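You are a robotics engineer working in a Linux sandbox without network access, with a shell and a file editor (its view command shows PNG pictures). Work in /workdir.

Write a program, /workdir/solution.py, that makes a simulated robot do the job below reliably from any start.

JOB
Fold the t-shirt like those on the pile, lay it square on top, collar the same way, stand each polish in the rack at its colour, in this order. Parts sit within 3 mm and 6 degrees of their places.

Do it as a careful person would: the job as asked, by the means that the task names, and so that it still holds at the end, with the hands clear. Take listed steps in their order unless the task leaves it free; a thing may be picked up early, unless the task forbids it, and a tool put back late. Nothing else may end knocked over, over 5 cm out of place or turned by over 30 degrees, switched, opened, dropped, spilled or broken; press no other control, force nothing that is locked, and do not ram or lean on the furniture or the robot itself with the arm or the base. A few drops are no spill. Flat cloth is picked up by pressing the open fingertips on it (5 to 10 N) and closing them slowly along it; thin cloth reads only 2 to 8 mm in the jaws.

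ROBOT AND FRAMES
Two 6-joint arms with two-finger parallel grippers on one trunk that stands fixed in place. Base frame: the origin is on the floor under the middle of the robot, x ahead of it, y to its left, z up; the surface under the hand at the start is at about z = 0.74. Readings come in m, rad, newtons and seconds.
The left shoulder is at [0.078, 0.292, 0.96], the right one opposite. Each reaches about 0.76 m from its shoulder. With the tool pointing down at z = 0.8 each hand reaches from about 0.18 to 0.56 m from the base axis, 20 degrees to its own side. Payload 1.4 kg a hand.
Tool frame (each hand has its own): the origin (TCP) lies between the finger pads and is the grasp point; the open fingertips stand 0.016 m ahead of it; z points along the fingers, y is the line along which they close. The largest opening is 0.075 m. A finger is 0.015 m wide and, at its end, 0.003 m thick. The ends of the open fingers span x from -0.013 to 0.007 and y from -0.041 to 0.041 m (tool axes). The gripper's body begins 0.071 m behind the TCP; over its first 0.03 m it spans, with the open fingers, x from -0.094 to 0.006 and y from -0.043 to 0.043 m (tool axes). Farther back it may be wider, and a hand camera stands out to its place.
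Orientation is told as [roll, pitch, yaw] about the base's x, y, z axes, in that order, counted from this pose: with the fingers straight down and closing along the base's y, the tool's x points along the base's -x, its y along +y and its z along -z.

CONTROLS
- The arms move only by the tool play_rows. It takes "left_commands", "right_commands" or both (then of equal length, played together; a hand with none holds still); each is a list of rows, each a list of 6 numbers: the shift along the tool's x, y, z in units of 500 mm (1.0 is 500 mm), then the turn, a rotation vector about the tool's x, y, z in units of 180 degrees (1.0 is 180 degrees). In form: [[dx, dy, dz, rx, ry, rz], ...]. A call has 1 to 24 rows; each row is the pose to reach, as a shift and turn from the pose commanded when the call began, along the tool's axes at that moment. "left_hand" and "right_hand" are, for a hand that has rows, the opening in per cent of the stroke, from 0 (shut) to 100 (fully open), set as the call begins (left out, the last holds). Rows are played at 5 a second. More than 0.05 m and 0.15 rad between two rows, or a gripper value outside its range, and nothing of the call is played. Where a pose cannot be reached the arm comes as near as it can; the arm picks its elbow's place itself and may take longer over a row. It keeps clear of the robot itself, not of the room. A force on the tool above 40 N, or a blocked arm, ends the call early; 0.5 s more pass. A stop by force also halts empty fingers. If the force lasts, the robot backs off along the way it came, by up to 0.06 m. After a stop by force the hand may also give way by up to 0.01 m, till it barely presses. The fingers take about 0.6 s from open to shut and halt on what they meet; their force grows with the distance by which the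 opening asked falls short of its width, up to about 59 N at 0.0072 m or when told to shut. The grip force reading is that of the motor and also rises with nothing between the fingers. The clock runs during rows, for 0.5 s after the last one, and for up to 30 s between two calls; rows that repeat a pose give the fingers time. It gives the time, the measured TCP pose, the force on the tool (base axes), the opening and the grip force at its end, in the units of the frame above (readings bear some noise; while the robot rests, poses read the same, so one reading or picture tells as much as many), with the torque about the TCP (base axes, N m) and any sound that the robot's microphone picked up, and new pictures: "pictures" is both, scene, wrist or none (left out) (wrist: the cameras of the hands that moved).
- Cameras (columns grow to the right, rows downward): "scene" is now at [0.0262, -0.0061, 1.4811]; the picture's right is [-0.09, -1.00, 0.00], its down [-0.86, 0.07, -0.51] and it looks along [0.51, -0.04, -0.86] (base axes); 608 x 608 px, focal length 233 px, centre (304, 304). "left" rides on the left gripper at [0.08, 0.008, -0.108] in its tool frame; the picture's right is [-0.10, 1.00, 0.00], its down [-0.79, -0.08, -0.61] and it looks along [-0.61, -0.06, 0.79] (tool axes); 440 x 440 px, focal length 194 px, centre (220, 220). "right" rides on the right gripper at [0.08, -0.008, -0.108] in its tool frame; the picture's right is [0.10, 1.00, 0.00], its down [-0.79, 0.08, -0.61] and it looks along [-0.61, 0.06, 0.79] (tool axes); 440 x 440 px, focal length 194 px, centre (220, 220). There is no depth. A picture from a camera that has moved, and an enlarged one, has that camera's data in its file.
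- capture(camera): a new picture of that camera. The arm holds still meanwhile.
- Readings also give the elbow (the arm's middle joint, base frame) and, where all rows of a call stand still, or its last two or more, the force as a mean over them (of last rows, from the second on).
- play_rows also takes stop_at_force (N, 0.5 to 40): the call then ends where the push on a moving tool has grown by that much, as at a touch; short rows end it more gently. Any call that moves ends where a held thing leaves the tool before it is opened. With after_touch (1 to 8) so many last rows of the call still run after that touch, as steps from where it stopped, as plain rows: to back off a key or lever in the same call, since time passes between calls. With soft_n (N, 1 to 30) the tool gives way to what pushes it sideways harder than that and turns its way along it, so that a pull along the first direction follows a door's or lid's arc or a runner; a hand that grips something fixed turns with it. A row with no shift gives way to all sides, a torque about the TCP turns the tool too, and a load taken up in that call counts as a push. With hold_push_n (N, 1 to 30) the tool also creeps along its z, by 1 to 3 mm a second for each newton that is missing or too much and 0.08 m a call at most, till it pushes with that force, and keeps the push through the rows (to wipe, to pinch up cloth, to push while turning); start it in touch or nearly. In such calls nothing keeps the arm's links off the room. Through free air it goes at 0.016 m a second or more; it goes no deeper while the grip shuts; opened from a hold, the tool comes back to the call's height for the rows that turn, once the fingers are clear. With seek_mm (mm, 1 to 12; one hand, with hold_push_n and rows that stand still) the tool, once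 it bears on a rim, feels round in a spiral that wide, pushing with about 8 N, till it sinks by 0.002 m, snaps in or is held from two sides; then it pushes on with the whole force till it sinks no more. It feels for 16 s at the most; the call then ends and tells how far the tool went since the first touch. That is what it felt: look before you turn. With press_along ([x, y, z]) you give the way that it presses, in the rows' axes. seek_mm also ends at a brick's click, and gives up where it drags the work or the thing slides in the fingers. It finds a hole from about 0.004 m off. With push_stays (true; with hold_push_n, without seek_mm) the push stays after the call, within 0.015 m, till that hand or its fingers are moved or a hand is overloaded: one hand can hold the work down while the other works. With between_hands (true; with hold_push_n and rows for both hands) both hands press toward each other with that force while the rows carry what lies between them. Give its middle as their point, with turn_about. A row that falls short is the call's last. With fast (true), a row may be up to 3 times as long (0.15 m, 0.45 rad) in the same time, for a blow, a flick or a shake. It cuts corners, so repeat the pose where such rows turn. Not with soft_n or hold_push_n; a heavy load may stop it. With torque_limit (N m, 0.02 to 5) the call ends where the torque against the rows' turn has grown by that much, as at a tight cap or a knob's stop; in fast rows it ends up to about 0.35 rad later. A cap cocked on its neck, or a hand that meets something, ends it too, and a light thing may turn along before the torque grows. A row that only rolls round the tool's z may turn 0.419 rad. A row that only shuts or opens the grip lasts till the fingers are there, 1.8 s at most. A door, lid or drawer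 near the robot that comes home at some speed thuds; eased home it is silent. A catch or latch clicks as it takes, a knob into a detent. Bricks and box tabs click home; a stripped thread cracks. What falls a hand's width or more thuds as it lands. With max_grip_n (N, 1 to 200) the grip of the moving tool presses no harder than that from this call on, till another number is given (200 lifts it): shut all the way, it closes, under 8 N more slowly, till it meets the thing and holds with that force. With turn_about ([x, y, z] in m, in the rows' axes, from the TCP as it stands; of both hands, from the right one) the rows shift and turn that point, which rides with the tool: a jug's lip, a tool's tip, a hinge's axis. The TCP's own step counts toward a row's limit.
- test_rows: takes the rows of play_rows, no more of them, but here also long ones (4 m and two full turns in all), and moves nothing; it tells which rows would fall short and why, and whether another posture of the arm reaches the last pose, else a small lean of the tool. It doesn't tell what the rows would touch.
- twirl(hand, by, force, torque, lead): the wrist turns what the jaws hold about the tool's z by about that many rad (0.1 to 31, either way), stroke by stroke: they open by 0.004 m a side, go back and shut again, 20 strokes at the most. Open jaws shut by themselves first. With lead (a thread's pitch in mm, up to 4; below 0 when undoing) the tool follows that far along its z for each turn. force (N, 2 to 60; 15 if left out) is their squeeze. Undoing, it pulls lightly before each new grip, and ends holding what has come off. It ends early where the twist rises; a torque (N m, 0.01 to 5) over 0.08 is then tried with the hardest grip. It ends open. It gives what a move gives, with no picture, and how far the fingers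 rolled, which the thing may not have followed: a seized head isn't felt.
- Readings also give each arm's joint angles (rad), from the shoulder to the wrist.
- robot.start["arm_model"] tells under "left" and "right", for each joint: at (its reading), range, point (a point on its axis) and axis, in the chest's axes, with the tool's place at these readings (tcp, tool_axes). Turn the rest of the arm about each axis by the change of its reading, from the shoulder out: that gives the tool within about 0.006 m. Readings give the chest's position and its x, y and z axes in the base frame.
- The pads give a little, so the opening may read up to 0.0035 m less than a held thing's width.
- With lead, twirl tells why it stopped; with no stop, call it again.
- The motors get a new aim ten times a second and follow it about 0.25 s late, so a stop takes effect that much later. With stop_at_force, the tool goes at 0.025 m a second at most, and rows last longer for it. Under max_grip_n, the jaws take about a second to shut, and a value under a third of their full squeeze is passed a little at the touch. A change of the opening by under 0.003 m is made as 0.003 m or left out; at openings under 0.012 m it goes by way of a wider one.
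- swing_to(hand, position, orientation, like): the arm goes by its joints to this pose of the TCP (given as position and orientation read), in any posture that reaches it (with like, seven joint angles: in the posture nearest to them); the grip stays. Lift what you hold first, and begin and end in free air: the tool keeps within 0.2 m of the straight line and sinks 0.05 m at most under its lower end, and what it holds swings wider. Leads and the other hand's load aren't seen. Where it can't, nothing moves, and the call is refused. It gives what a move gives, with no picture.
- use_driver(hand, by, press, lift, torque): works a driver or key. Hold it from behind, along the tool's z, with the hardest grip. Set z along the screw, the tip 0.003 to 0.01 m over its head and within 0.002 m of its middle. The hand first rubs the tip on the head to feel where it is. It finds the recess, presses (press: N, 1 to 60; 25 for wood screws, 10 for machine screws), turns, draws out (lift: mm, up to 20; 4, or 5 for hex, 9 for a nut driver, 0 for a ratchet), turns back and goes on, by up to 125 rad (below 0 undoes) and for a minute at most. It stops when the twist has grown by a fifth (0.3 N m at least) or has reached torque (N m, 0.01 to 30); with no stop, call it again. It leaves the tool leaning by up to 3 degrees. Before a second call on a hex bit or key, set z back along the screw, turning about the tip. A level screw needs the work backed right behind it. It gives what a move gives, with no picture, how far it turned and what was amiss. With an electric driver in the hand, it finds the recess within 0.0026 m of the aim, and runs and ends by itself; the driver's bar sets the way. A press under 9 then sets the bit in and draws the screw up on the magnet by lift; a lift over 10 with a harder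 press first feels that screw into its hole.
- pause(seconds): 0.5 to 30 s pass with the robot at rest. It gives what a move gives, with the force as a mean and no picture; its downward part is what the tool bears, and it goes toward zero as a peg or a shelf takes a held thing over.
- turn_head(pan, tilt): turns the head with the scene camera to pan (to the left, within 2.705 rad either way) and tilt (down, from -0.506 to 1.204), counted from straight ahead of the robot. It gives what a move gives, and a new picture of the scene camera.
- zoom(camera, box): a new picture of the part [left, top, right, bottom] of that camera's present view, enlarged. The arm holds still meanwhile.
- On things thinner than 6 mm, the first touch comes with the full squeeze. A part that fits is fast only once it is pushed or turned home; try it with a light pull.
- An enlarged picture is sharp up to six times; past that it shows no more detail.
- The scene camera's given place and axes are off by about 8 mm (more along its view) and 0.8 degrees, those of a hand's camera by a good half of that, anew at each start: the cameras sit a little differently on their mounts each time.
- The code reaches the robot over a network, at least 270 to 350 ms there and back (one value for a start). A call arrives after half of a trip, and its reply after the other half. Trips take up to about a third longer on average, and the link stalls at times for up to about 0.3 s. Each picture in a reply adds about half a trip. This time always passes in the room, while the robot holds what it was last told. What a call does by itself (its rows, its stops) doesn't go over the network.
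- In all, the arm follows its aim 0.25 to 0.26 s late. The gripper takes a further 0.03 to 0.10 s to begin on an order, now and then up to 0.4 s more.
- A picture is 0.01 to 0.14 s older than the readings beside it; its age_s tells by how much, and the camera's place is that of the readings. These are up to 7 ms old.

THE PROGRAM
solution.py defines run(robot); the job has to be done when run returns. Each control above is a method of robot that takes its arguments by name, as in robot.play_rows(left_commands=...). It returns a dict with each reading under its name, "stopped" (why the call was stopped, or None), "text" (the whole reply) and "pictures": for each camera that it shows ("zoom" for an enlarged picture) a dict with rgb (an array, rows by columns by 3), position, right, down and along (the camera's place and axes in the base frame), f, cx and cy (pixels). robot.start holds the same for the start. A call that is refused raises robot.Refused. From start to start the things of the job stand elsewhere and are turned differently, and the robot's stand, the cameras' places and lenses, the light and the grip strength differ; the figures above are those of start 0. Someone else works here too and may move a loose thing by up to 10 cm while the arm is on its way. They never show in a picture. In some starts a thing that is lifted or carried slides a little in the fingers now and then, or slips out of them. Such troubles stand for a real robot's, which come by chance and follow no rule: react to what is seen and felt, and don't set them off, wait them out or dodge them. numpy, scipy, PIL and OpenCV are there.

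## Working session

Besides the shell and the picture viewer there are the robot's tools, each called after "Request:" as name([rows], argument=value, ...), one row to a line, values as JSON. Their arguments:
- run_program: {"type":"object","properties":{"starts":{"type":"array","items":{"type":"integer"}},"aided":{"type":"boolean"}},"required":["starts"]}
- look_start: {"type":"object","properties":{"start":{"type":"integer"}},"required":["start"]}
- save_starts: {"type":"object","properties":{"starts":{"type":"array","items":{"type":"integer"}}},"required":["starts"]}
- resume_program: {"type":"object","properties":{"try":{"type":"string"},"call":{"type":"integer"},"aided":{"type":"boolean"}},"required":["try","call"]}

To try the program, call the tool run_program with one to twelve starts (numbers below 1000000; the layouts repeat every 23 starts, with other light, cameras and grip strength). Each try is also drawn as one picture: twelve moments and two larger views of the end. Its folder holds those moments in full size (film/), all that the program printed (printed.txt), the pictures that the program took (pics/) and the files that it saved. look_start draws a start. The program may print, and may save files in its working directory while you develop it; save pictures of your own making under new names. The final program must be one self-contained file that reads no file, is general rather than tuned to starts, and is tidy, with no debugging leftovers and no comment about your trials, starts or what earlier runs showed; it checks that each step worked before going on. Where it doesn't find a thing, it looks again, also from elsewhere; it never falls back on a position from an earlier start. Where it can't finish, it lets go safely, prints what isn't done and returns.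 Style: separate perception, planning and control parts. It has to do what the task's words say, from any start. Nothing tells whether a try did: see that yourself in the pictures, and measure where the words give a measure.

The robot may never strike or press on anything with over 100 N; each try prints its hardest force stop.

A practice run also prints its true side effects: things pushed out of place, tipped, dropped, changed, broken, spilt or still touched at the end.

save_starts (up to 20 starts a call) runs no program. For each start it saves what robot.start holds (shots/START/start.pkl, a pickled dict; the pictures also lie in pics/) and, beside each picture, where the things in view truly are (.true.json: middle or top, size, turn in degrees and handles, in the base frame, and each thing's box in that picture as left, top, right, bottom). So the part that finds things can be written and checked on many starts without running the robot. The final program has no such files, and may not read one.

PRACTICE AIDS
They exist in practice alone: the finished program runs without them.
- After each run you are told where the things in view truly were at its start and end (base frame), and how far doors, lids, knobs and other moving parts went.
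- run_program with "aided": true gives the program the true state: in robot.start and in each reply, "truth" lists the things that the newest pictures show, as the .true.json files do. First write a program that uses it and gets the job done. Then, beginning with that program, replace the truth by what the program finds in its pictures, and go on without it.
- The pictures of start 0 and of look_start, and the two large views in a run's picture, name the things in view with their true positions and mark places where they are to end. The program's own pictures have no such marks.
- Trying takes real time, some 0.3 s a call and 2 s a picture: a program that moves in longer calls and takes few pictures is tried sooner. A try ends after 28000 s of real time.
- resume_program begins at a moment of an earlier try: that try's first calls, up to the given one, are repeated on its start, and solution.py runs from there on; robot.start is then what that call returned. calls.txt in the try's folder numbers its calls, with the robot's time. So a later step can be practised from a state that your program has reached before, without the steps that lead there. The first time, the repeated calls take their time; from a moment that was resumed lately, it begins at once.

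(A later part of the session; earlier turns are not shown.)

```bash
cd /workdir && grep -n "^def \|^class \|    def " solution.py | sed -n 95,220p; sed -n 256,270p solution.py; cat mkfinal.sh
```

```text
693:def fit_outline(picture, pose, outline, spread, reaches):
697:    def moved(shares):
705:        def misses(shares):
709:        def residuals(shares):
717:def flat_pose(frame, z):
721:def rim_of(rack, hole):
726:class Rack:
729:    def __init__(self, picture, last=None):
737:    def covers(self, place, margin=0.0):
741:def find_bottles(picture):
746:    def seen(beyond, aside, height):
749:    def white(*where):
753:    def unlike_table(*where):
766:def in_sight(picture, points, balls):
775:def shifted_onto_edges(picture, pose, outline, shifts):
787:def shifts_within(reaches, step):
792:def fit_bottle(picture, pose, reaches):
803:def refit_bottle(close_up, pose):
808:def fit_rack(picture, pose, balls, rise):
811:    def outline(pose):
823:def hiding(hand, feet):
830:def bottles_by_colour(picture, rack, colours):
861:def by_hand(steps):
865:class HalfFold:
869:    def __init__(self, models, shirt, goal):
873:    def hands(self, line, height, taut=TAUT, lean=0.0, level=False):
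881:    def pinch(self):
884:    def vary(self, hands):
887:    def lift(self):
893:    def lay(self):
897:    def leave(self):
902:class SideFold:
913:    def __init__(self, models, half, pile):
920:    def allow_for(self, middle, tips):
926:    def hands(self, line, z, carried=1.0, done=0.0):
937:    def line_at(self, left, done=0.0):
941:    def over_pile(self, left, height, done=0.0):
944:    def pinch(self):
948:    def vary(self, hands):
953:    def lift(self):
959:    def lay(self):
964:    def take_back(self, flared):
970:    def leave(self):
976:class Pusher:
992:    def __init__(self, arm, loaded, table_edge, keep_out=None):
1008:    def stance(self, turn, tilt, side_tilt, loaded):
1023:    def pose(contact, normal, stance):
1028:    def along(starts, ends, share):
1035:    def lines(self, starts, ends):
1045:    def contact(places, side, offset, standoff=0.0):
1051:    def straddled(side, offset):
1055:    def usable(self, contact, normal):
1065:    def trespass(self, places, contact):
1074:    def rated(self, starts, ends):
1095:    def neighbours(self, place, backwards):
1102:    def improved(self, here, plans, berth):
1113:    def next_place(self, here, berth):
1124:    def next_push(self, pile, berth):
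1143:    def learn(self, push, pile):
1154:class Berth:
1157:    def __init__(self, frame, leeway):
1160:    def miss(self, places):
1165:def view_of(arm, place, height, turn):
1178:class Reacher:
1187:    def __init__(self, arm, rack):
1191:    def pose(cls, base, heading, lean):
1196:    def clearance(self, place, axes, opening, bottles):
1210:    def headings(self, base, opening, others):
1226:    def move(self, source, goal, others):
1234:    def free_spot(self, source, others):
1244:class Load:
1248:    def __init__(self, hand, bottle):
1251:    def bottle(self, hand):
1254:    def hand(self, foot, axes):
1258:    def upright(self, axes):
1263:    def scoop(self, arm, rim, axes, direction):
1266:        def step(short, tilt, swerve, pull, push):
1272:        def draw(first, last):
1290:class Arms:
1293:    def __init__(self, robot):
1299:    def reading(self, hand):
1303:    def pose(self, hand):
1306:    def aim(self, hand):
1309:    def gap(self, hand):
1312:    def squeeze(self, hand):
1315:    def rows(self, hand, readings):
1320:    def play(self, readings, opening=None, **options):
1334:    def between(self, way, step):
1349:    def follow(self, way, step=LONGEST_ROW, opening=None, pictures=None, **options):
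1361:    def swing(self, starts, goals):
1366:        def way(shares):
1376:    def travel(self, *legs, opening=None):
1378:        def go(legs):
1390:    def stay(self, hands, rows=1, opening=None, **options):
1393:    def settle(self, hand, pose):
1402:    def press(self, poses, force):
1408:    def shove(self, hand, poses, lift):
1424:    def level_with(self, hand, height):
1429:    def rise(self, hands, height):
1432:    def look(self, hand, pose=None):
1439:    def close_up(self, hand, point, reach):
1447:    def view(self, hand, data):
1451:    def park(self, *hands):
1456:    def anchor(self, hand):
1465:    def withdraw(self):
1478:class Head:
1482:    def __init__(self, robot):
1486:    def face_table(self):
1489:    def turn(self, pan, tilt):
1495:    def look(self, middle, reach):
1504:    def looks(self, middle, reach):
1515:class Folder:
1519:    def __init__(self, arms, head):
1524:    def find_shirt(self):
1535:    def calibrate_arm(self, hand, target):
1548:    def calibrate(self):
1558:    def hover(self, fold, points):
1569:    def layers(self, hand):
1573:    def pinch(self, fold, wanted, needed):
1596:    def holding(self):
1599:    def lay_down(self, fold, way_up):
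1609:    def let_go(self, fold):
1614:    def fold_in_half(self):
1629:    def find_half(self):
1640:    def search_pile(self):
1650:    def view_pile(self, place):

# ======================================================================================
# Perception
# ======================================================================================
PLATE = np.array([[-0.0823, -0.431], [0.159, -0.431], [0.159, 0.4332], [-0.0823, 0.4332]])  # the robot's own
PLATE_TOP = 0.8647
SHIRT_LENGTH, SHIRT_WIDTH, CLOTH_TOP = 0.5, 0.363, TABLE + 0.003
PILE_LENGTH, PILE_WIDTH, PILE_TOP = 0.244, 0.215, TABLE + 0.042
PILE_PRINT = (-0.046, 0.004)      # where the print lies on a folded shirt
LAID_TOP, LAID_PRINT = PILE_TOP + 0.022, (-0.03, 0.0)  # the same for the new shirt on the pile
FINGER_ENDS = np.array([(0.003, -0.0398, -0.003), (0.003, 0.0398, -0.003)])  # when open, from the fingertips' place
CELL = 0.0015
PRINT_GRID = 0.002 * np.stack(np.mgrid[-28:29, -28:29], -1)


#!/bin/bash
cd /workdir; cat src/[a-e]_*.py | grep -v '#DBG$' > ${1:-final.py}; python3 -m py_compile ${1:-final.py}; wc -l ${1:-final.py}
```

```bash
cd /workdir && sed -n 1555,1790p solution.py; ./mkfinal.sh /tmp/check.py; cmp /tmp/check.py solution.py && echo src-matches; grep -n "AIM = " src_0*/c_planning.py
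```

```text
                return
        raise Trouble("the hands' cameras do not agree with the head's")

    def hover(self, fold, points):
        """Brings the open fingers to just over the cloth. If cloth has left these points meanwhile, they go back."""
        poses = fold.pinch()
        above = {hand: self.arms.models[hand].nearest(*raised(pose, 0.1)) for hand, pose in poses.items()}
        self.arms.travel(above, {hand: raised(pose, 0.025) for hand, pose in poses.items()}, opening=fold.OPENING)
        if not has_moved(self.head.look(points[:, :2].mean(0), 0.38), points):
            return True
        self.arms.travel(above)
        self.arms.park(*HANDS)
        return False

    def layers(self, hand):
        """How many layers of cloth a hand has pinched up, judged by its gap as that would be at a full squeeze."""
        return (self.arms.gap(hand) - 0.00003 * (58 - self.arms.squeeze(hand))) / self.LAYER

    def pinch(self, fold, wanted, needed):
        """Pinches the cloth up with both hands; a hand that has fewer layers than wanted tries again.
        Gives the heights at which the fingertips seemed to be when they first bore on the cloth."""
        hands, heights = HANDS, {}
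        for attempt in range(3):
            poses = {hand: fold.pinch()[hand] for hand in hands}
            if attempt:
                self.arms.stay(hands, 2, opening=0.028)
                self.arms.follow({hand: [raised(self.arms.pose(hand), 0.025)] for hand in hands})
                self.arms.follow({hand: [raised(poses[hand], 0.025)] * 3 for hand in hands}, opening=fold.OPENING)
            self.arms.press(poses, self.PRESS + 2 * attempt)
            heights = heights or {hand: self.arms.pose(hand)[0][2] for hand in HANDS}
            self.arms.stay(hands, opening=0.0, max_grip_n=7)
            self.arms.stay(hands, opening=0.0, max_grip_n=200)
            self.arms.stay(hands, 2)
            hands = [hand for hand in HANDS if self.layers(hand) < wanted]
            if not hands or attempt == 2:
                break
            fold.vary(hands)
        if any(self.layers(hand) < needed for hand in HANDS):
            raise Trouble("the shirt could not be pinched up")
        return heights

    def holding(self):
        return all(self.arms.gap(hand) > 0.0008 for hand in HANDS)

    def lay_down(self, fold, way_up):
        """Takes the pinched shirt up along a way and lays it down. If it has slipped, the hands let go there."""
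        self.arms.follow(way_up, 0.04)
        self.arms.stay(HANDS, 3)
        held = self.holding()
        self.arms.follow(fold.lay(), fold.STEP)
        if not held:
            self.let_go(fold)
            raise Trouble("the shirt slipped out of the fingers")

    def let_go(self, fold):
        self.arms.stay(HANDS, 2, opening=0.028)
        if not self.arms.follow(fold.leave(), 0.03):
            self.arms.rise(HANDS, 0.17)

    def fold_in_half(self):
        for _ in range(3):
            self.find_shirt()
            fold = HalfFold(self.arms.models, self.shirt, HALF_FOLD_PLACE)
            if self.hover(fold, self.shirt.points):
                break
        else:
            raise Trouble("the shirt does not stay in its place")
        for hand, height in self.pinch(fold, 1.4, 0.6).items():
            too_low = np.clip(TABLE + self.LAYER / 2 - height, -0.01, 0.01)
            self.arms.models[hand] = self.arms.models[hand].higher(too_low)
        self.lay_down(fold, fold.lift())
        self.let_go(fold)
        self.find_half()

    def find_half(self):
        """Measures the half-folded shirt and checks it."""
        self.arms.park(*HANDS)
        middle = HALF_FOLD_PLACE.origin
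        for picture in self.head.looks(middle, 0.36):
            with contextlib.suppress(Trouble):
                self.half = HalfFolded(picture, find_garment(picture, middle, (0.36, 0.3), HalfFolded.TOP), self.shirt)
                if self.half.likeness > 0.6 and abs(self.half.length - PILE_LENGTH) < 0.05:
                    return
        raise Trouble("the shirt does not lie folded in half")

    def search_pile(self):
        """Looks for the pile all over its side of the table."""
        self.arms.park("right")
        middle = Frame((0.45, -0.5), 0)
        for picture in self.head.looks(middle.origin, 0.36):
            pile = self.mark.find(picture, middle, 0.2, 180)
            if pile:
                return pile
        raise Trouble("the pile is not in sight")

    def view_pile(self, place):
        return self.arms.look("right", view_of(self.arms.models["right"], place, 0.33, 100))

    def find_pile(self, expected):
        """Looks down on the pile with the right hand's camera."""
        for _ in range(3):
            picture = self.view_pile(expected.to_base(self.mark.offset))
            pile = self.mark.find(picture, expected, 0.07, 36)
            if pile and length(pile.origin - expected.origin) < 0.05:
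                return pile
            expected = pile or self.search_pile()
        return expected

    def push(self, push):
        """One push at the pile. Gives where that should have left it."""
        model, start, reached = self.arms.models["right"], raised(push.clear[0], push.lift), 0
        self.arms.travel({"right": model.nearest(*raised(start, 0.11))}, {"right": raised(start, 0.018)},
                         opening=push.opening)
        self.arms.follow({"right": [start]}, 0.0065)
        if self.arms.pose("right")[0][2] < start[0][2] + 0.012:
            reached = self.arms.shove("right", push.poses, push.lift)
            self.arms.follow({"right": [model.nearest(*raised(push.clear[reached], 0.008))]}, 0.018)
        self.arms.rise(["right"], 0.13)
        return push.outcomes[reached]

    def slide_pile(self, berth):
        """Pushes the pile into a berth. Gives how far off it ends, as a share of the leeway."""
        keep_out = None if self.loaded else self.half.frame.moved(-PILE_LENGTH / 2 - 0.01)
        pusher = Pusher(self.arms.models["right"], self.loaded, self.shirt.frame.origin[0] - 0.03, keep_out)
        for _ in range(9):
            push = berth.miss(self.pile.row) >= 1 and pusher.next_push(self.pile, berth)
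            if not push:
                break
            self.pile = self.find_pile(self.push(push))
            pusher.learn(push, self.pile)
        return berth.miss(self.pile.row)

    def fetch_pile(self):
        self.mark = PileMark(self.shirt.pattern, PILE_TOP - 0.003, PILE_PRINT)
        self.home = self.pile = self.find_pile(self.search_pile())
        if self.slide_pile(Berth(PILE_STAGE, STAGE_LEEWAY)) > 1.5:
            raise Trouble("the pile did not get to where both hands reach it")

    def gauge_grips(self, fold):
        """Sees by the print how far the pinch has drawn the shirt along."""
        drawn = self.half.emblem.moved(0, fold.OPENING / 2)
        picture = self.arms.look("right")
        emblem, likeness = find_print(picture, self.shirt.pattern, drawn.origin, HalfFolded.TOP,
                                      drawn.angle + np.arange(-12, 13, 4))
        if likeness > 0.8:
            fold.allow_for(emblem.moved(0, -self.shirt.emblem[1]), {hand: self.arms.pose(hand)[0] for hand in HANDS})

    def square_up(self, fold):
        """Before the hands let go of the shirt, they lay it anew if its far edge does not run straight."""
        for _ in range(2):
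            flared = flare(self.head.look(self.pile.origin, 0.22), self.pile)
            if abs(flared) < 0.009 or not self.holding():
                return
            self.lay_down(fold, fold.take_back(flared))

    def fold_onto_pile(self):
        for attempt in range(3):
            if attempt:
                self.pile = self.find_pile(self.pile)
            self.find_half()
            fold = SideFold(self.arms.models, self.half, self.pile)
            if self.hover(fold, np.r_[self.half.points, pile_points(self.pile)]):
                break
        else:
            raise Trouble("the shirt or the pile does not stay in its place")
        self.pinch(fold, 2.5, 1.4)
        self.gauge_grips(fold)
        self.loaded = True
        self.lay_down(fold, fold.lift())
        self.square_up(fold)
        self.let_go(fold)
        self.arms.park("left")
        self.inspect()

    def inspect(self):
        """Checks the folded shirt, and learns where its print lies on the pile."""
        expected = self.pile.to_base(PILE_PRINT)
        picture = self.view_pile(expected)
        place = (find_emblems(picture, expected, 0.12, LAID_TOP) + [self.pile.origin])[0]
        pattern = print_pattern(picture, Frame(place, self.pile.angle), LAID_TOP)
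        self.mark = PileMark(pattern, LAID_TOP, self.pile.to_local(place))
        self.neat = lies_neatly(picture, self.pile, self.shirt)
        if not self.neat:
            raise Trouble("the shirt does not lie neatly on the pile")

    def return_pile(self):
        if self.home is None:
            return
        miss = self.slide_pile(Berth(self.home, HOME_LEEWAY))
        picture = self.view_pile(self.pile.to_base(self.mark.offset))
        self.arms.park("right")
        if miss > 2:
            raise Trouble("the pile did not get back to its place")
        if self.neat and not lies_neatly(picture, self.pile, self.shirt):
            raise Trouble("the shirt has shifted on the pile")


class Racker:
    """Moves the polishes with the left hand. Each is known by the number of its hole."""
    SQUEEZE, SHIRT_REACH = 40, 0.18

    def __init__(self, arms, head):
        self.arms, self.head = arms, head
        self.rack = self.colours = self.reacher = None
        self.feet, self.seated, self.levels = {}, set(), []

    def views(self):
        """Pictures of the polishes' side of the table, the head's and then the hand's, while they are asked for."""
        self.arms.park("left")
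        yield from self.head.looks(POLISH_AREA[0].origin, 0.36)
        for place, heading in POLISH_VIEWS:
            yield self.arms.look("left", self.arms.models["left"].nearest(place, attitude(heading)))

    def take_stock(self, picture, rack):
        if self.colours is None:
            self.colours = rack.colours
        self.rack, self.reacher = rack, Reacher(self.arms.models["left"], rack)
        self.feet = bottles_by_colour(picture, rack, self.colours)
        if len(self.feet) == len(HOLES):
            self.seated = {hole for hole in self.seated if rack.covers(self.feet[hole])}
        self.feet.update({hole: rack.seats[hole] for hole in self.seated})

    def survey(self):
        """Finds the rack and the bottles. It looks on till all are in the rack, or one is seen or held that is not."""
        found = False
        for picture in self.views():
            rack = Rack(picture, self.rack and self.rack.frame)
            if rack.likeness > 0.45:
                self.take_stock(picture, rack)
                found = True
                if len(self.seated) == len(HOLES) or len(self.feet) + self.holding() > len(self.seated):
                    break
        if not found:
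            raise Trouble("the rack is not in sight")

    def others(self, hole):
1965 /tmp/check.py
src-matches
src_051/c_planning.py:63:    AIM = 0.01, -0.006  # ahead and to the left of the pile's middle
```

```bash
cd /workdir; for d in src_023 src_030 src_034 src_038 src_039 src_044 src_045 src_046 src_047 src_050 src_051; do echo $d; grep -n "AIM\b\|pile.moved(0\.\|, pile.moved" $d/c_planning.py | head -3; done; cat state.txt | tail -30; grep -n "def lies_neatly" -A16 solution.py; grep -n "def flare" -A22 solution.py
```

```text
src_023
src_030
src_034
67:        self.models, self.line, self.pile = models, half.moved(0, self.LINE), pile.moved(self.AHEAD)
src_038
68:        self.models, self.line, self.pile = models, half.frame.moved(0, self.LINE), pile.moved(self.AHEAD)
src_039
68:        self.models, self.line, self.pile = models, half.frame.moved(0, self.LINE), pile.moved(self.AHEAD)
src_044
69:        self.models, self.pile = models, pile.moved(self.AHEAD)
src_045
69:        self.models, self.pile = models, pile.moved(self.AHEAD)
src_046
69:        self.models, self.pile = models, pile.moved(self.AHEAD)
src_047
69:        self.models, self.pile = models, pile.moved(self.AHEAD)
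src_050
70:        self.models, self.pile = models, pile.moved(self.AHEAD)
src_051
63:    AIM = 0.01, -0.006  # ahead and to the left of the pile's middle
71:        self.models, self.pile = models, pile.moved(*self.AIM)
STATE={'err': {'left': [-0.00586, -0.00494, -0.00112, -0.00932, -0.01254, -0.01296, 0.00464, 0.0052, -0.0053, 0.01868, -0.00256, 0.00126, 0.00075, -0.00137, -0.00278, -0.00061], 'right': [-0.00581, -0.0045, -0.00405, 0.05199, 0.01846, 0.03069, 0.00729, -0.00217, -0.00325, 0.01821, 0.00375, 0.00022, -0.00272, -0.0006, -0.00116, 0.00015]}, 'pile': [0.4035732978936914, -0.344200442769366, 77.4133991238146], 'half': [0.5048044747894352, -0.05799110349411088, 74.30446885667335], 'grips': {'left': 0.08, 'right': -0.1}, 'slack': {'left': 0.0005224715067504076, 'right': -0.004627795270641386}, 'rc': [215.884765625, 186.05517578125, 143.68603515625]}
493:def lies_neatly(picture, pile, shirt):
494-    """Whether the shirt's print shows on the pile, smooth, square and in its place, and no cloth hangs far over."""
495-    laid = PileMark(shirt.pattern, LAID_TOP, LAID_PRINT).find(picture, pile, 0.05, 30)
496-    if not laid:
497-        return False
498-    cloth = find_garment(picture, pile.origin, (0.25, 0.25), LAID_TOP - 0.008)
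499-    overhang = abs(pile.to_local(cloth.points)).max(0) - (PILE_LENGTH / 2, PILE_WIDTH / 2)
500-    return laid.near(pile, 0.025, 8) and overhang.max() < 0.025 and flare(picture, pile) < 0.015
501-
502-
503-def pile_points(pile):
504-    return at_height(grid(pile, PILE_LENGTH / 2 - 0.02, PILE_WIDTH / 2 - 0.02, 0.005).reshape(-1, 2), PILE_TOP)
505-
506-
507-def has_moved(picture, points):
508-    """Whether the bare table shows at many of the points at which there was cloth."""
509-    red, green, blue = np.nan_to_num(picture.colours(points)).T
483:def flare(picture, pile):
484-    """How much farther out the right edge of the shirt on the pile lies at its folded end than along the rest."""
485-    places = grid(pile, 0.11, 0.16, CELL)
486-    cloth = ndimage.binary_opening(greenness(picture.colours(at_height(places, LAID_TOP - 0.008))) > 0.14, iterations=2)
487-    ahead, left = np.moveaxis(pile.to_local(places), -1, 0)
488-    edge = np.where(cloth, -left, 0).max(1)
489-    end, rest = (edge[(edge > 0.07) & part] for part in (ahead[:, 0] < -0.05, abs(ahead[:, 0] - 0.04) < 0.045))
490-    return end.max() - np.median(rest) if len(end) and len(rest) else 0.0
491-
492-
493-def lies_neatly(picture, pile, shirt):
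494-    """Whether the shirt's print shows on the pile, smooth, square and in its place, and no cloth hangs far over."""
495-    laid = PileMark(shirt.pattern, LAID_TOP, LAID_PRINT).find(picture, pile, 0.05, 30)
496-    if not laid:
497-        return False
498-    cloth = find_garment(picture, pile.origin, (0.25, 0.25), LAID_TOP - 0.008)
499-    overhang = abs(pile.to_local(cloth.points)).max(0) - (PILE_LENGTH / 2, PILE_WIDTH / 2)
500-    return laid.near(pile, 0.025, 8) and overhang.max() < 0.025 and flare(picture, pile) < 0.015
501-
502-
503-def pile_points(pile):
504-    return at_height(grid(pile, PILE_LENGTH / 2 - 0.02, PILE_WIDTH / 2 - 0.02, 0.005).reshape(-1, 2), PILE_TOP)
505-
```

```bash
cd /workdir && cp m0.png m0_051.png && timeout 200 python3 t84.py '050_*' 2>&1 | tail -14
```

```text
050_start5020 head flare [3] wrist flare -1 pile [-124.  109. -105.  100.] shirt-pile [ 5. 22.  4.  9.] print [7. 7.] 4.2
050_start5021 head flare [5] wrist flare -4 pile [-120.  111. -108.   99.] shirt-pile [ 2.  5.  0. 19.] print [-3.  1.] 1.3
050_start5022 head flare [-2] wrist flare -3 pile [-123.  110. -111.   98.] shirt-pile [-2. 15.  8. 11.] print [2. 2.] 3.8
050_start5023 head flare [-1] wrist flare 0 pile [-119.  110. -108.   98.] shirt-pile [-0.  6.  6. 19.] print [-2.  6.] 4.1
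050_start5024 head flare [-3] wrist flare -9 pile [-116.  110. -106.   99.] shirt-pile [-6.  9.  2. 19.] print [5. 6.] 1.7
050_start5025 head flare [1] wrist flare -2 pile [-122.  111. -110.  100.] shirt-pile [ 6. 16.  9. 13.] print [2. 9.] 0.0
050_start5026 head flare [0] wrist flare -7 pile [-120.  110. -105.   99.] shirt-pile [ 3. 13.  5. 11.] print [3. 2.] 2.0
050_start5027 head flare [-3] wrist flare -2 pile [-116.  109. -106.   99.] shirt-pile [-5.  9.  8. 15.] print [-6.  4.] 1.4
050_start5028 head flare [11] wrist flare 9 pile [-122.  110. -106.   99.] shirt-pile [ 2. 14. -3. 11.] print [-2.  2.] 2.3
050_start5029 head flare [-1] wrist flare -3 pile [-121.  110. -106.   99.] shirt-pile [-1. 14.  3.  7.] print [-2. -2.] 0.4
050_start5030 head flare [1] wrist flare -3 pile [-123.  111. -108.   99.] shirt-pile [ 4. 14.  9. 17.] print [1. 7.] 3.5
050_start5031 head flare [12] wrist flare 9 pile [-123.  109. -108.   99.] shirt-pile [ 5. 16. -7. 15.] print [ 6. -0.] -0.6
```

```bash
cd /workdir && grep -n "AHEAD.* = \|AHEAD = " src_034/c_planning.py src_038/c_planning.py src_044/c_planning.py src_047/c_planning.py src_050/c_planning.py; diff sol050.py sol051.py | head -150
```

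```text
src_034/c_planning.py:63:    HANG, LEAN, TOE_IN, AHEAD, SKEW = 0.38, 20, 20, 0.01, 0
src_038/c_planning.py:62:    OPENING, LINE, TAUT, HANG, AHEAD = 0.072, 0.11, 0.007, 0.38, 0.01
src_044/c_planning.py:62:    OPENING, LINE, TAUT, HANG, AHEAD = 0.072, 0.11, 0.007, 0.38, 0.01
src_047/c_planning.py:62:    OPENING, LINE, TAUT, HANG, AHEAD = 0.072, 0.11, 0.007, 0.38, 0.01
src_050/c_planning.py:62:    OPENING, LINE, TAUT, HANG, AHEAD, STEP = 0.072, 0.11, 0.007, 0.38, 0.01, 0.03
500c500
<     return laid.near(pile, 0.025, 8) and overhang.max() < 0.025 and flare(picture, pile) < 0.017
---
>     return laid.near(pile, 0.025, 8) and overhang.max() < 0.025 and flare(picture, pile) < 0.015
905c905,906
<     OPENING, LINE, TAUT, HANG, AHEAD, STEP = 0.072, 0.11, 0.007, 0.38, 0.01, 0.03
---
>     OPENING, LINE, TAUT, HANG, STEP = 0.072, 0.11, 0.007, 0.38, 0.03
>     AIM = 0.01, -0.006  # ahead and to the left of the pile's middle
913c914
<         self.models, self.pile = models, pile.moved(self.AHEAD)
---
>         self.models, self.pile = models, pile.moved(*self.AIM)
1705c1706
<             if abs(flared) < 0.013 or not self.holding():
---
>             if abs(flared) < 0.009 or not self.holding():
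```

```bash
cd /workdir && sed -i 's/AIM = 0.01, -0.006/AIM = 0.005, -0.006/' src/c_planning.py && ./mkfinal.sh solution.py && diff sol051.py solution.py; cp solution.py sol052.py; cp -r src src_052
```

```text
1965 solution.py
906c906
<     AIM = 0.01, -0.006  # ahead and to the left of the pile's middle
---
>     AIM = 0.005, -0.006  # ahead and to the left of the pile's middle
```

Request:
run_program(starts=[5044,5045,5046,5047,5048,5049,5050,5051,5052,5053,5054,5055])

```text
start 5044: the program ran to its end; ended at 601 s after 278 calls; force stops 0; side effects: none; picture: runs/052_start5044/film.png
truly, at the start (base frame, m): green t-shirt middle [0.474, -0.14, 0.742], its own corners (two of the hem, then the upper outer ends) [[0.214, 0.042, 0.742], [0.214, -0.322, 0.743], [0.601, -0.415, 0.743], [0.601, 0.134, 0.743]], the middle of its top edge [0.698, -0.14, 0.742], 100% lying open; party rack middle [0.586, 0.323, 0.75], turned -94.0 degrees; party polish middle [0.423, 0.164, 0.766], turned -18.0 degrees; party polish middle [0.482, 0.243, 0.766], turned -123.0 degrees; party polish middle [0.269, 0.148, 0.766], turned 21.0 degrees; party polish middle [0.353, 0.166, 0.766], turned -58.0 degrees; party polish middle [0.32, 0.108, 0.766], turned -174.0 degrees
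truly, at the end (base frame, m): green t-shirt middle [0.402, -0.562, 0.794], its own corners (two of the hem, then the upper outer ends) [[0.489, -0.49, 0.783], [0.517, -0.544, 0.783], [0.417, -0.52, 0.783], [0.439, -0.589, 0.791]], the middle of its top edge [0.517, -0.517, 0.788], 29% lying open; party rack middle [0.571, 0.324, 0.75], turned -93.0 degrees; party polish middle [0.605, 0.372, 0.776], turned 7.0 degrees; party polish middle [0.602, 0.322, 0.776], turned -113.0 degrees; party polish middle [0.6, 0.273, 0.776], turned 97.0 degrees; party polish middle [0.551, 0.35, 0.776], turned -29.0 degrees; party polish middle [0.549, 0.3, 0.776], turned -137.0 degrees; folded green t-shirt middle [0.407, -0.555, 0.771], turned -70.0 degrees; folded green t-shirt middle [0.413, -0.556, 0.75], turned -72.0 degrees
Done: getting ready.
Done: making room for the shirt.
Done: folding the shirt onto the pile.
Done: leaving the pile in its place.
Done: standing the polishes in the rack.

start 5045: the program ran to its end; ended at 631 s after 286 calls; force stops 0; side effects: none; picture: runs/052_start5045/film.png
truly, at the start (base frame, m): green t-shirt middle [0.524, -0.19, 0.742], its own corners (two of the hem, then the upper outer ends) [[0.264, -0.008, 0.742], [0.264, -0.372, 0.743], [0.651, -0.464, 0.743], [0.651, 0.084, 0.743]], the middle of its top edge [0.748, -0.19, 0.742], 100% lying open; party rack middle [0.63, 0.266, 0.75], turned 125.0 degrees; party polish middle [0.51, 0.017, 0.766], turned -118.0 degrees; party polish middle [0.456, 0.251, 0.766], turned -107.0 degrees; party polish middle [0.364, 0.285, 0.766], turned 77.0 degrees; party polish middle [0.504, 0.138, 0.766], turned -107.0 degrees; party polish middle [0.33, 0.127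, 0.766], turned 34.0 degrees
truly, at the end (base frame, m): green t-shirt middle [0.434, -0.616, 0.793], its own corners (two of the hem, then the upper outer ends) [[0.54, -0.582, 0.784], [0.547, -0.641, 0.783], [0.454, -0.568, 0.782], [0.461, -0.651, 0.796]], the middle of its top edge [0.556, -0.62, 0.787], 28% lying open; party rack middle [0.621, 0.266, 0.75], turned 124.0 degrees; party polish middle [0.623, 0.208, 0.776], turned -92.0 degrees; party polish middle [0.596, 0.249, 0.776], turned -115.0 degrees; party polish middle [0.568, 0.29, 0.776], turned 58.0 degrees; party polish middle [0.652, 0.258, 0.776], turned -89.0 degrees; party polish middle [0.625, 0.299, 0.776], turned 48.0 degrees; folded green t-shirt middle [0.443, -0.616, 0.771], turned -91.0 degrees; folded green t-shirt middle [0.445, -0.62, 0.75], turned -91.0 degrees
Done: getting ready.
Done: making room for the shirt.
Done: folding the shirt onto the pile.
Done: leaving the pile in its place.
Done: standing the polishes in the rack.

start 5046: the program ran to its end; ended at 654 s after 299 calls; force stops 0; side effects: none; picture: runs/052_start5046/film.png
truly, at the start (base frame, m): green t-shirt middle [0.524, -0.14, 0.742], its own corners (two of the hem, then the upper outer ends) [[0.264, 0.042, 0.742], [0.264, -0.322, 0.743], [0.651, -0.415, 0.743], [0.651, 0.134, 0.743]], the middle of its top edge [0.748, -0.14, 0.742], 100% lying open; party rack middle [0.65, 0.244, 0.75], turned -108.0 degrees; party polish middle [0.386, 0.123, 0.766], turned -107.0 degrees; party polish middle [0.456, 0.318, 0.766], turned 63.0 degrees; party polish middle [0.354, 0.316, 0.766], turned -3.0 degrees; party polish middle [0.526, 0.242, 0.766], turned 148.0 degrees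; party polish middle [0.423, 0.267, 0.766], turned 16.0 degrees
truly, at the end (base frame, m): green t-shirt middle [0.518, -0.578, 0.794], its own corners (two of the hem, then the upper outer ends) [[0.601, -0.581, 0.783], [0.615, -0.651, 0.783], [0.563, -0.55, 0.782], [0.545, -0.621, 0.794]], the middle of its top edge [0.634, -0.624, 0.779], 28% lying open; party rack middle [0.637, 0.245, 0.75], turned -108.0 degrees; party polish middle [0.683, 0.282, 0.776], turned -83.0 degrees; party polish middle [0.667, 0.235, 0.776], turned 63.0 degrees; party polish middle [0.651, 0.188, 0.776], turned -15.0 degrees; party polish middle [0.625, 0.276, 0.776], turned 152.0 degrees; party polish middle [0.609, 0.228, 0.776], turned 14.0 degrees; folded green t-shirt middle [0.522, -0.572, 0.771], turned -112.0 degrees; folded green t-shirt middle [0.52, -0.576, 0.75], turned -111.0 degrees
Done: getting ready.
Done: making room for the shirt.
Done: folding the shirt onto the pile.
Done: leaving the pile in its place.
Done: standing the polishes in the rack.

start 5047: the program ran to its end; ended at 582 s after 260 calls; force stops 0; side effects: none; picture: runs/052_start5047/film.png
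truly, at the start (base frame, m): green t-shirt middle [0.524, -0.09, 0.742], its own corners (two of the hem, then the upper outer ends) [[0.264, 0.092, 0.742], [0.264, -0.272, 0.743], [0.651, -0.365, 0.743], [0.651, 0.184, 0.743]], the middle of its top edge [0.748, -0.09, 0.742], 100% lying open; party rack middle [0.652, 0.314, 0.75], turned -72.0 degrees; party polish middle [0.467, 0.113, 0.766], turned -75.0 degrees; party polish middle [0.435, 0.194, 0.766], turned 32.0 degrees; party polish middle [0.282, 0.239, 0.766], turned -25.0 degrees; party polish middle [0.524, 0.233, 0.766], turned -41.0 degrees; party polish middle [0.339, 0.287, 0.766], turned 15.0 degrees
truly, at the end (base frame, m): green t-shirt middle [0.441, -0.489, 0.795], its own corners (two of the hem, then the upper outer ends) [[0.546, -0.436, 0.783], [0.555, -0.501, 0.783], [0.448, -0.443, 0.782], [0.456, -0.493, 0.801]], the middle of its top edge [0.564, -0.475, 0.788], 27% lying open; party rack middle [0.637, 0.314, 0.75], turned -71.0 degrees; party polish middle [0.649, 0.371, 0.776], turned -45.0 degrees; party polish middle [0.665, 0.324, 0.776], turned 53.0 degrees; party polish middle [0.682, 0.277, 0.776], turned 55.0 degrees; party polish middle [0.609, 0.331, 0.776], turned -30.0 degrees; party polish middle [0.624, 0.283, 0.776], turned 16.0 degrees; folded green t-shirt middle [0.448, -0.485, 0.771], turned -81.0 degrees; folded green t-shirt middle [0.455, -0.481, 0.75], turned -86.0 degrees
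Done: getting ready.
Done: making room for the shirt.
Done: folding the shirt onto the pile.
Done: leaving the pile in its place.
Done: standing the polishes in the rack.

start 5048: the program ran to its end; ended at 665 s after 299 calls; force stops 0; side effects: none; picture: runs/052_start5048/film.png
truly, at the start (base frame, m): green t-shirt middle [0.474, -0.14, 0.742], its own corners (two of the hem, then the upper outer ends) [[0.214, 0.042, 0.742], [0.214, -0.322, 0.743], [0.601, -0.415, 0.743], [0.601, 0.134, 0.743]], the middle of its top edge [0.698, -0.14, 0.742], 100% lying open; party rack middle [0.578, 0.295, 0.75], turned -33.0 degrees; party polish middle [0.42, 0.113, 0.766], turned -82.0 degrees; party polish middle [0.444, 0.299, 0.766], turned -147.0 degrees; party polish middle [0.265, 0.218, 0.766], turned 102.0 degrees; party polish middle [0.353, 0.131, 0.766], turned -52.0 degrees; party polish middle [0.225, 0.142, 0.766], turned -95.0 degrees
truly, at the end (base frame, m): green t-shirt middle [0.467, -0.585, 0.794], its own corners (two of the hem, then the upper outer ends) [[0.541, -0.496, 0.783], [0.585, -0.56, 0.783], [0.468, -0.536, 0.782], [0.515, -0.603, 0.791]], the middle of its top edge [0.57, -0.521, 0.788], 28% lying open; party rack middle [0.566, 0.296, 0.75], turned -31.0 degrees; party polish middle [0.539, 0.348, 0.776], turned -50.0 degrees; party polish middle [0.583, 0.323, 0.776], turned -144.0 degrees; party polish middle [0.626, 0.297, 0.776], turned 175.0 degrees; party polish middle [0.535, 0.29, 0.776], turned -23.0 degrees; party polish middle [0.578, 0.265, 0.776], turned -14.0 degrees; folded green t-shirt middle [0.484, -0.58, 0.771], turned -59.0 degrees; folded green t-shirt middle [0.488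, -0.589, 0.75], turned -62.0 degrees
Done: getting ready.
Done: making room for the shirt.
Done: folding the shirt onto the pile.
Done: leaving the pile in its place.
Done: standing the polishes in the rack.

start 5049: the program ran to its end; ended at 551 s after 248 calls; force stops 0; side effects: none; picture: runs/052_start5049/film.png
truly, at the start (base frame, m): green t-shirt middle [0.474, -0.14, 0.742], its own corners (two of the hem, then the upper outer ends) [[0.214, 0.042, 0.742], [0.214, -0.322, 0.743], [0.601, -0.415, 0.743], [0.601, 0.134, 0.743]], the middle of its top edge [0.698, -0.14, 0.742], 100% lying open; party rack middle [0.578, 0.24, 0.75], turned -70.0 degrees; party polish middle [0.351, 0.175, 0.766], turned -170.0 degrees; party polish middle [0.365, 0.271, 0.766], turned -148.0 degrees; party polish middle [0.305, 0.34, 0.766], turned 134.0 degrees; party polish middle [0.303, 0.128, 0.766], turned 121.0 degrees; party polish middle [0.313, 0.225, 0.766], turned -105.0 degrees
truly, at the end (base frame, m): green t-shirt middle [0.397, -0.56, 0.795], its own corners (two of the hem, then the upper outer ends) [[0.49, -0.508, 0.783], [0.499, -0.565, 0.783], [0.437, -0.542, 0.783], [0.419, -0.587, 0.802]], the middle of its top edge [0.517, -0.574, 0.788], 27% lying open; party rack middle [0.57, 0.241, 0.75], turned -69.0 degrees; party polish middle [0.581, 0.299, 0.776], turned -148.0 degrees; party polish middle [0.599, 0.252, 0.776], turned -147.0 degrees; party polish middle [0.617, 0.206, 0.776], turned 78.0 degrees; party polish middle [0.542, 0.257, 0.776], turned 161.0 degrees; party polish middle [0.56, 0.211, 0.776], turned -98.0 degrees; folded green t-shirt middle [0.412, -0.564, 0.771], turned -92.0 degrees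; folded green t-shirt middle [0.414, -0.568, 0.75], turned -94.0 degrees
Done: getting ready.
Done: making room for the shirt.
Done: folding the shirt onto the pile.
Done: leaving the pile in its place.
Done: standing the polishes in the rack.

start 5050: the program ran to its end; ended at 559 s after 251 calls; force stops 0; side effects: none; picture: runs/052_start5050/film.png
truly, at the start (base frame, m): green t-shirt middle [0.524, -0.09, 0.742], its own corners (two of the hem, then the upper outer ends) [[0.264, 0.092, 0.742], [0.264, -0.272, 0.743], [0.651, -0.365, 0.743], [0.651, 0.184, 0.743]], the middle of its top edge [0.748, -0.09, 0.742], 100% lying open; party rack middle [0.623, 0.299, 0.75], turned -89.0 degrees; party polish middle [0.451, 0.164, 0.766], turned -11.0 degrees; party polish middle [0.374, 0.321, 0.766], turned -5.0 degrees; party polish middle [0.273, 0.249, 0.766], turned -89.0 degrees; party polish middle [0.504, 0.214, 0.766], turned -139.0 degrees; party polish middle [0.379, 0.194, 0.766], turned -70.0 degrees
truly, at the end (base frame, m): green t-shirt middle [0.444, -0.484, 0.793], its own corners (two of the hem, then the upper outer ends) [[0.536, -0.44, 0.783], [0.562, -0.499, 0.783], [0.467, -0.443, 0.782], [0.479, -0.514, 0.798]], the middle of its top edge [0.566, -0.468, 0.787], 29% lying open; party rack middle [0.609, 0.299, 0.75], turned -89.0 degrees; party polish middle [0.638, 0.349, 0.776], turned 13.0 degrees; party polish middle [0.64, 0.3, 0.776], turned -9.0 degrees; party polish middle [0.641, 0.25, 0.776], turned -16.0 degrees; party polish middle [0.587, 0.324, 0.776], turned -126.0 degrees; party polish middle [0.587, 0.274, 0.776], turned -54.0 degrees; folded green t-shirt middle [0.447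, -0.48, 0.771], turned -82.0 degrees; folded green t-shirt middle [0.455, -0.477, 0.75], turned -87.0 degrees
Done: getting ready.
Done: making room for the shirt.
Done: folding the shirt onto the pile.
Done: leaving the pile in its place.
Done: standing the polishes in the rack.

start 5051: the program ran to its end; ended at 597 s after 270 calls; force stops 0; side effects: none; picture: runs/052_start5051/film.png
truly, at the start (base frame, m): green t-shirt middle [0.524, -0.14, 0.742], its own corners (two of the hem, then the upper outer ends) [[0.264, 0.042, 0.742], [0.264, -0.322, 0.743], [0.651, -0.415, 0.743], [0.651, 0.134, 0.743]], the middle of its top edge [0.748, -0.14, 0.742], 100% lying open; party rack middle [0.691, 0.243, 0.75], turned 53.0 degrees; party polish middle [0.53, 0.161, 0.766], turned -1.0 degrees; party polish middle [0.564, 0.279, 0.766], turned 105.0 degrees; party polish middle [0.503, 0.3, 0.766], turned 22.0 degrees; party polish middle [0.465, 0.142, 0.766], turned -83.0 degrees; party polish middle [0.509, 0.206, 0.766], turned -62.0 degrees
truly, at the end (base frame, m): green t-shirt middle [0.5, -0.563, 0.795], its own corners (two of the hem, then the upper outer ends) [[0.611, -0.529, 0.783], [0.603, -0.607, 0.783], [0.536, -0.536, 0.783], [0.526, -0.598, 0.8]], the middle of its top edge [0.619, -0.592, 0.783], 28% lying open; party rack middle [0.675, 0.244, 0.75], turned 53.0 degrees; party polish middle [0.621, 0.223, 0.776], turned 18.0 degrees; party polish middle [0.651, 0.263, 0.776], turned 102.0 degrees; party polish middle [0.68, 0.303, 0.776], turned 11.0 degrees; party polish middle [0.678, 0.212, 0.776], turned -58.0 degrees; party polish middle [0.707, 0.252, 0.776], turned -45.0 degrees; folded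 green t-shirt middle [0.508, -0.558, 0.771], turned -102.0 degrees; folded green t-shirt middle [0.506, -0.568, 0.75], turned -103.0 degrees
Done: getting ready.
Done: making room for the shirt.
Done: folding the shirt onto the pile.
Done: leaving the pile in its place.
Done: standing the polishes in the rack.

start 5052: the program ran to its end; ended at 602 s after 260 calls; force stops 0; side effects: none; picture: runs/052_start5052/film.png
truly, at the start (base frame, m): green t-shirt middle [0.474, -0.14, 0.742], its own corners (two of the hem, then the upper outer ends) [[0.214, 0.042, 0.742], [0.214, -0.322, 0.743], [0.601, -0.415, 0.743], [0.601, 0.134, 0.743]], the middle of its top edge [0.698, -0.14, 0.742], 100% lying open; party rack middle [0.579, 0.227, 0.75], turned -97.0 degrees; party polish middle [0.422, 0.255, 0.766], turned 177.0 degrees; party polish middle [0.442, 0.306, 0.766], turned -138.0 degrees; party polish middle [0.339, 0.347, 0.766], turned -35.0 degrees; party polish middle [0.438, 0.191, 0.766], turned 56.0 degrees; party polish middle [0.345, 0.108, 0.766], turned -134.0 degrees
truly, at the end (base frame, m): green t-shirt middle [0.411, -0.541, 0.796], its own corners (two of the hem, then the upper outer ends) [[0.526, -0.543, 0.783], [0.513, -0.572, 0.784], [0.439, -0.513, 0.782], [0.436, -0.588, 0.801]], the middle of its top edge [0.526, -0.581, 0.794], 27% lying open; party rack middle [0.568, 0.229, 0.75], turned -97.0 degrees; party polish middle [0.604, 0.275, 0.776], turned -179.0 degrees; party polish middle [0.598, 0.225, 0.776], turned -147.0 degrees; party polish middle [0.592, 0.177, 0.776], turned -56.0 degrees; party polish middle [0.549, 0.257, 0.776], turned 68.0 degrees; party polish middle [0.543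, 0.207, 0.776], turned -109.0 degrees; folded green t-shirt middle [0.422, -0.541, 0.771], turned -103.0 degrees; folded green t-shirt middle [0.424, -0.547, 0.75], turned -105.0 degrees
Done: getting ready.
Done: making room for the shirt.
Done: folding the shirt onto the pile.
Done: leaving the pile in its place.
Done: standing the polishes in the rack.

start 5053: the program ran to its end; ended at 556 s after 253 calls; force stops 0; side effects: none; picture: runs/052_start5053/film.png
truly, at the start (base frame, m): green t-shirt middle [0.474, -0.14, 0.742], its own corners (two of the hem, then the upper outer ends) [[0.214, 0.042, 0.742], [0.214, -0.322, 0.743], [0.601, -0.414, 0.743], [0.601, 0.134, 0.743]], the middle of its top edge [0.698, -0.14, 0.742], 100% lying open; party rack middle [0.557, 0.229, 0.75], turned -89.0 degrees; party polish middle [0.344, 0.099, 0.766], turned -64.0 degrees; party polish middle [0.629, 0.341, 0.766], turned -146.0 degrees; party polish middle [0.326, 0.246, 0.766], turned -90.0 degrees; party polish middle [0.413, 0.127, 0.766], turned -31.0 degrees; party polish middle [0.424, 0.26, 0.766], turned 57.0 degrees
truly, at the end (base frame, m): green t-shirt middle [0.388, -0.526, 0.795], its own corners (two of the hem, then the upper outer ends) [[0.505, -0.528, 0.783], [0.484, -0.577, 0.783], [0.431, -0.511, 0.783], [0.395, -0.572, 0.797]], the middle of its top edge [0.505, -0.558, 0.792], 27% lying open; party rack middle [0.546, 0.23, 0.75], turned -88.0 degrees; party polish middle [0.575, 0.281, 0.776], turned -31.0 degrees; party polish middle [0.576, 0.231, 0.776], turned -156.0 degrees; party polish middle [0.578, 0.181, 0.776], turned -88.0 degrees; party polish middle [0.524, 0.255, 0.776], turned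 -11.0 degrees; party polish middle [0.526, 0.204, 0.776], turned 53.0 degrees; folded green t-shirt middle [0.396, -0.526, 0.771], turned -103.0 degrees; folded green t-shirt middle [0.399, -0.534, 0.75], turned -105.0 degrees
Done: getting ready.
Done: making room for the shirt.
Done: folding the shirt onto the pile.
Done: leaving the pile in its place.
Done: standing the polishes in the rack.

start 5054: the program ran to its end; ended at 598 s after 271 calls; force stops 0; side effects: none; picture: runs/052_start5054/film.png
truly, at the start (base frame, m): green t-shirt middle [0.524, -0.14, 0.742], its own corners (two of the hem, then the upper outer ends) [[0.264, 0.042, 0.742], [0.264, -0.322, 0.743], [0.651, -0.415, 0.743], [0.651, 0.134, 0.743]], the middle of its top edge [0.748, -0.14, 0.742], 100% lying open; party rack middle [0.685, 0.256, 0.75], turned -33.0 degrees; party polish middle [0.505, 0.189, 0.766], turned -81.0 degrees; party polish middle [0.549, 0.368, 0.766], turned 97.0 degrees; party polish middle [0.469, 0.283, 0.766], turned 82.0 degrees; party polish middle [0.448, 0.129, 0.766], turned 153.0 degrees; party polish middle [0.482, 0.07, 0.766], turned -108.0 degrees
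truly, at the end (base frame, m): green t-shirt middle [0.467, -0.569, 0.793], its own corners (two of the hem, then the upper outer ends) [[0.58, -0.538, 0.783], [0.577, -0.596, 0.783], [0.486, -0.514, 0.782], [0.508, -0.614, 0.792]], the middle of its top edge [0.591, -0.571, 0.787], 27% lying open; party rack middle [0.668, 0.259, 0.75], turned -30.0 degrees; party polish middle [0.641, 0.311, 0.776], turned -66.0 degrees; party polish middle [0.683, 0.285, 0.776], turned 86.0 degrees; party polish middle [0.727, 0.26, 0.776], turned 83.0 degrees; party polish middle [0.636, 0.253, 0.776], turned 172.0 degrees; party polish middle [0.679, 0.228, 0.776], turned -85.0 degrees; folded green t-shirt middle [0.479, -0.569, 0.771], turned -89.0 degrees; folded green t-shirt middle [0.48, -0.572, 0.75], turned -91.0 degrees
Done: getting ready.
Done: making room for the shirt.
Done: folding the shirt onto the pile.
Done: leaving the pile in its place.
Done: standing the polishes in the rack.

start 5055: the program ran to its end; ended at 559 s after 255 calls; force stops 0; side effects: none; picture: runs/052_start5055/film.png
truly, at the start (base frame, m): green t-shirt middle [0.474, -0.14, 0.742], its own corners (two of the hem, then the upper outer ends) [[0.214, 0.042, 0.742], [0.214, -0.322, 0.743], [0.601, -0.415, 0.743], [0.601, 0.134, 0.743]], the middle of its top edge [0.698, -0.14, 0.742], 100% lying open; party rack middle [0.579, 0.25, 0.75], turned 78.0 degrees; party polish middle [0.429, 0.138, 0.766], turned -58.0 degrees; party polish middle [0.435, 0.305, 0.766], turned 103.0 degrees; party polish middle [0.476, 0.39, 0.766], turned -174.0 degrees; party polish middle [0.459, 0.222, 0.766], turned -100.0 degrees; party polish middle [0.346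, 0.136, 0.766], turned 132.0 degrees
truly, at the end (base frame, m): green t-shirt middle [0.404, -0.541, 0.794], its own corners (two of the hem, then the upper outer ends) [[0.482, -0.505, 0.783], [0.512, -0.57, 0.783], [0.405, -0.504, 0.782], [0.439, -0.567, 0.791]], the middle of its top edge [0.523, -0.542, 0.789], 27% lying open; party rack middle [0.573, 0.252, 0.75], turned 77.0 degrees; party polish middle [0.531, 0.21, 0.776], turned -46.0 degrees; party polish middle [0.543, 0.259, 0.776], turned 96.0 degrees; party polish middle [0.553, 0.307, 0.776], turned 173.0 degrees; party polish middle [0.587, 0.223, 0.776], turned -98.0 degrees; party polish middle [0.598, 0.272, 0.776], turned 157.0 degrees; folded green t-shirt middle [0.423, -0.54, 0.771], turned -90.0 degrees; folded green t-shirt middle [0.426, -0.539, 0.75], turned -90.0 degrees
Done: getting ready.
Done: making room for the shirt.
Done: folding the shirt onto the pile.
Done: leaving the pile in its place.
Done: standing the polishes in the rack.
```

```bash
cd /workdir && python3 t84.py '052_*' 2>&1 | tail -14; cat t83.py | head -30; sed -n 1,60p rv.py
```

```text
052_start5044 head flare [3] wrist flare -3 pile [-119.  111. -108.   99.] shirt-pile [-4. 19. -4.  7.] print [-0. -3.] 2.9
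052_start5045 head flare [16, 8] wrist flare 5 pile [-122.  111. -108.   99.] shirt-pile [-1. 13. -0.  7.] print [-1. -2.] 1.1
052_start5046 head flare [0] wrist flare -9 pile [-120.  135. -135.   95.] shirt-pile [ -2. -30.  32.  13.] print [-1. -6.] 2.5
052_start5047 head flare [3] wrist flare -3 pile [-116.  111. -106.  100.] shirt-pile [-11.  14.  -2.  12.] print [-6. -4.] -1.3
052_start5048 head flare [8] wrist flare 2 pile [-123.  111. -110.   99.] shirt-pile [ 1. 10.  6.  8.] print [-6. -0.] 2.4
052_start5049 head flare [-3] wrist flare -5 pile [-120.  110. -105.   99.] shirt-pile [-10.  11.   2.   9.] print [-9. -4.] 1.2
052_start5050 head flare [0] wrist flare -2 pile [-115.  110. -105.   99.] shirt-pile [-5. 15. -4.  9.] print [ 1. -4.] 2.4
052_start5051 head flare [-3] wrist flare -6 pile [-122.  111. -106.  100.] shirt-pile [-10.   3.   3.  12.] print [-5. -6.] 2.9
052_start5052 head flare [0] wrist flare -3 pile [-122.  111. -106.   99.] shirt-pile [-3. 14. -5.  2.] print [-3. -5.] 0.4
052_start5053 head flare [0] wrist flare -2 pile [-125.  109. -109.  100.] shirt-pile [ 6. 18. -3.  1.] print [ 1. -3.] 3.6
052_start5054 head flare [18, 6] wrist flare 5 pile [-121.  110. -106.   98.] shirt-pile [-6.  7.  2.  8.] print [-7. -1.] 0.5
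052_start5055 head flare [6] wrist flare -2 pile [-121.  110. -105.   99.] shirt-pile [-8. -0. -9. 12.] print [-14.  -5.] 0.4
# last head picture of the rack for each start
import glob,sys,os,numpy as np,cv2
from PIL import Image, ImageDraw
from rv import load
import sol050 as S
ims=[]
for d in sorted(glob.glob('runs/'+sys.argv[1])):
    f=sorted(glob.glob(d+'/pics/*_zoom.png'))[-1]; sc=load(sorted(glob.glob(d+'/pics/*_scene.png'))[-1]); col=S.table_colour(sc)
    D=load(f); p=S.Picture(D,col).corrected(S.head_camera_error(S.Picture(sc,col)))
    r=S.Rack(p,None); c=p.pixels(S.at_height(r.frame.origin,0.775)); h=75
    I=Image.fromarray(D['rgb']).crop((int(c[0]-h),int(c[1]-h),int(c[0]+h),int(c[1]+h))).resize((400,400),Image.LANCZOS); ImageDraw.Draw(I).text((3,3),d[5:],fill=(255,0,0)); ims.append(I)
M=Image.new('RGB',(1600,400*((len(ims)+3)//4)))
for k,I in enumerate(ims): M.paste(I,(k%4*400,k//4*400))
M.save('m1.png')
# rectified top views of the pile from the right camera (as laid / at the end), aligned on the print
import sys,glob,json,os,numpy as np,cv2,importlib
from PIL import Image, ImageDraw
S=importlib.import_module('sol039')
def load(f):
    d=json.load(open(f[:-3]+'json')); d['rgb']=np.array(Image.open(f).convert('RGB')); return d
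def views(d):
    P=sorted(f for f in glob.glob(d+'/pics/*.png'))
    names=[os.path.basename(f)[4:-4] for f in P]
    R=[i for i,n in enumerate(names) if n=='right'][6:]
    last=R[-1]
    # first right picture after the last pair of head zooms that precede a right picture
    laid=[i for i in R if names[i-1]=='zoom' and names[i-2]=='zoom'][-1]
    if d>"runs/043" or "runs/041"<d<"runs/042": laid=R[R.index(laid)+1]
    return P[laid],P[last],P[[i for i,n in enumerate(names) if n=='zoom'][0]],P[R[0]-0]
def top(f,z=0.797):
    d=load(f); col=np.percentile(d['rgb'].reshape(-1,3),85,axis=0); p=S.Picture(d,1.0)
    return p
if __name__=='__main__':
    ims=[]
    for d in sorted(sum([glob.glob('runs/'+a) for a in sys.argv[2:]],[])):
        laid,last,z0,_=views(d)
        f=laid if sys.argv[1]=='laid' else last
        dz=load(z0); sc=load(sorted(glob.glob(d+'/pics/*_scene.png'))[1]); pz=S.Picture(dz,S.table_colour(sc)).corrected(S.head_camera_error(S.Picture(sc,S.table_colour(sc))))
        sh=S.Shirt(pz,S.find_garment(pz,(0.5,-0.14),(0.36,0.4),S.CLOTH_TOP))
        col=S.table_colour(load(sorted(glob.glob(d+'/pics/*_right.png'))[1]))
        p=S.Picture(load(f),col)
        c=p.position[:2]
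        fr=S.PileMark(sh.pattern,S.LAID_TOP,S.LAID_PRINT).find(p,S.Frame(c,0),0.2,180) or S.Frame(c,0)
        r=0.2; g=fr.to_base(np.stack(np.mgrid[r:-r:400j,r:-r:400j],-1))
        im=np.clip(np.nan_to_num(p.colours(S.at_height(g,0.795)))*[230,200,160],0,255).astype(np.uint8).copy()
        for a in(-1,1):
            for b in(-1,1): cv2.circle(im,(int(200-b*107.5),int(200-a*122)),2,(255,0,0),-1)
        I=Image.fromarray(im); ImageDraw.Draw(I).text((3,3),d[5:]+' '+os.path.basename(f),fill=(255,0,0)); ims.append(I)
    M=Image.new('RGB',(400*min(4,len(ims)),400*((len(ims)+3)//4)))
    for k,I in enumerate(ims): M.paste(I,(k%4*400,k//4*400))
    M.save('m.png')
```

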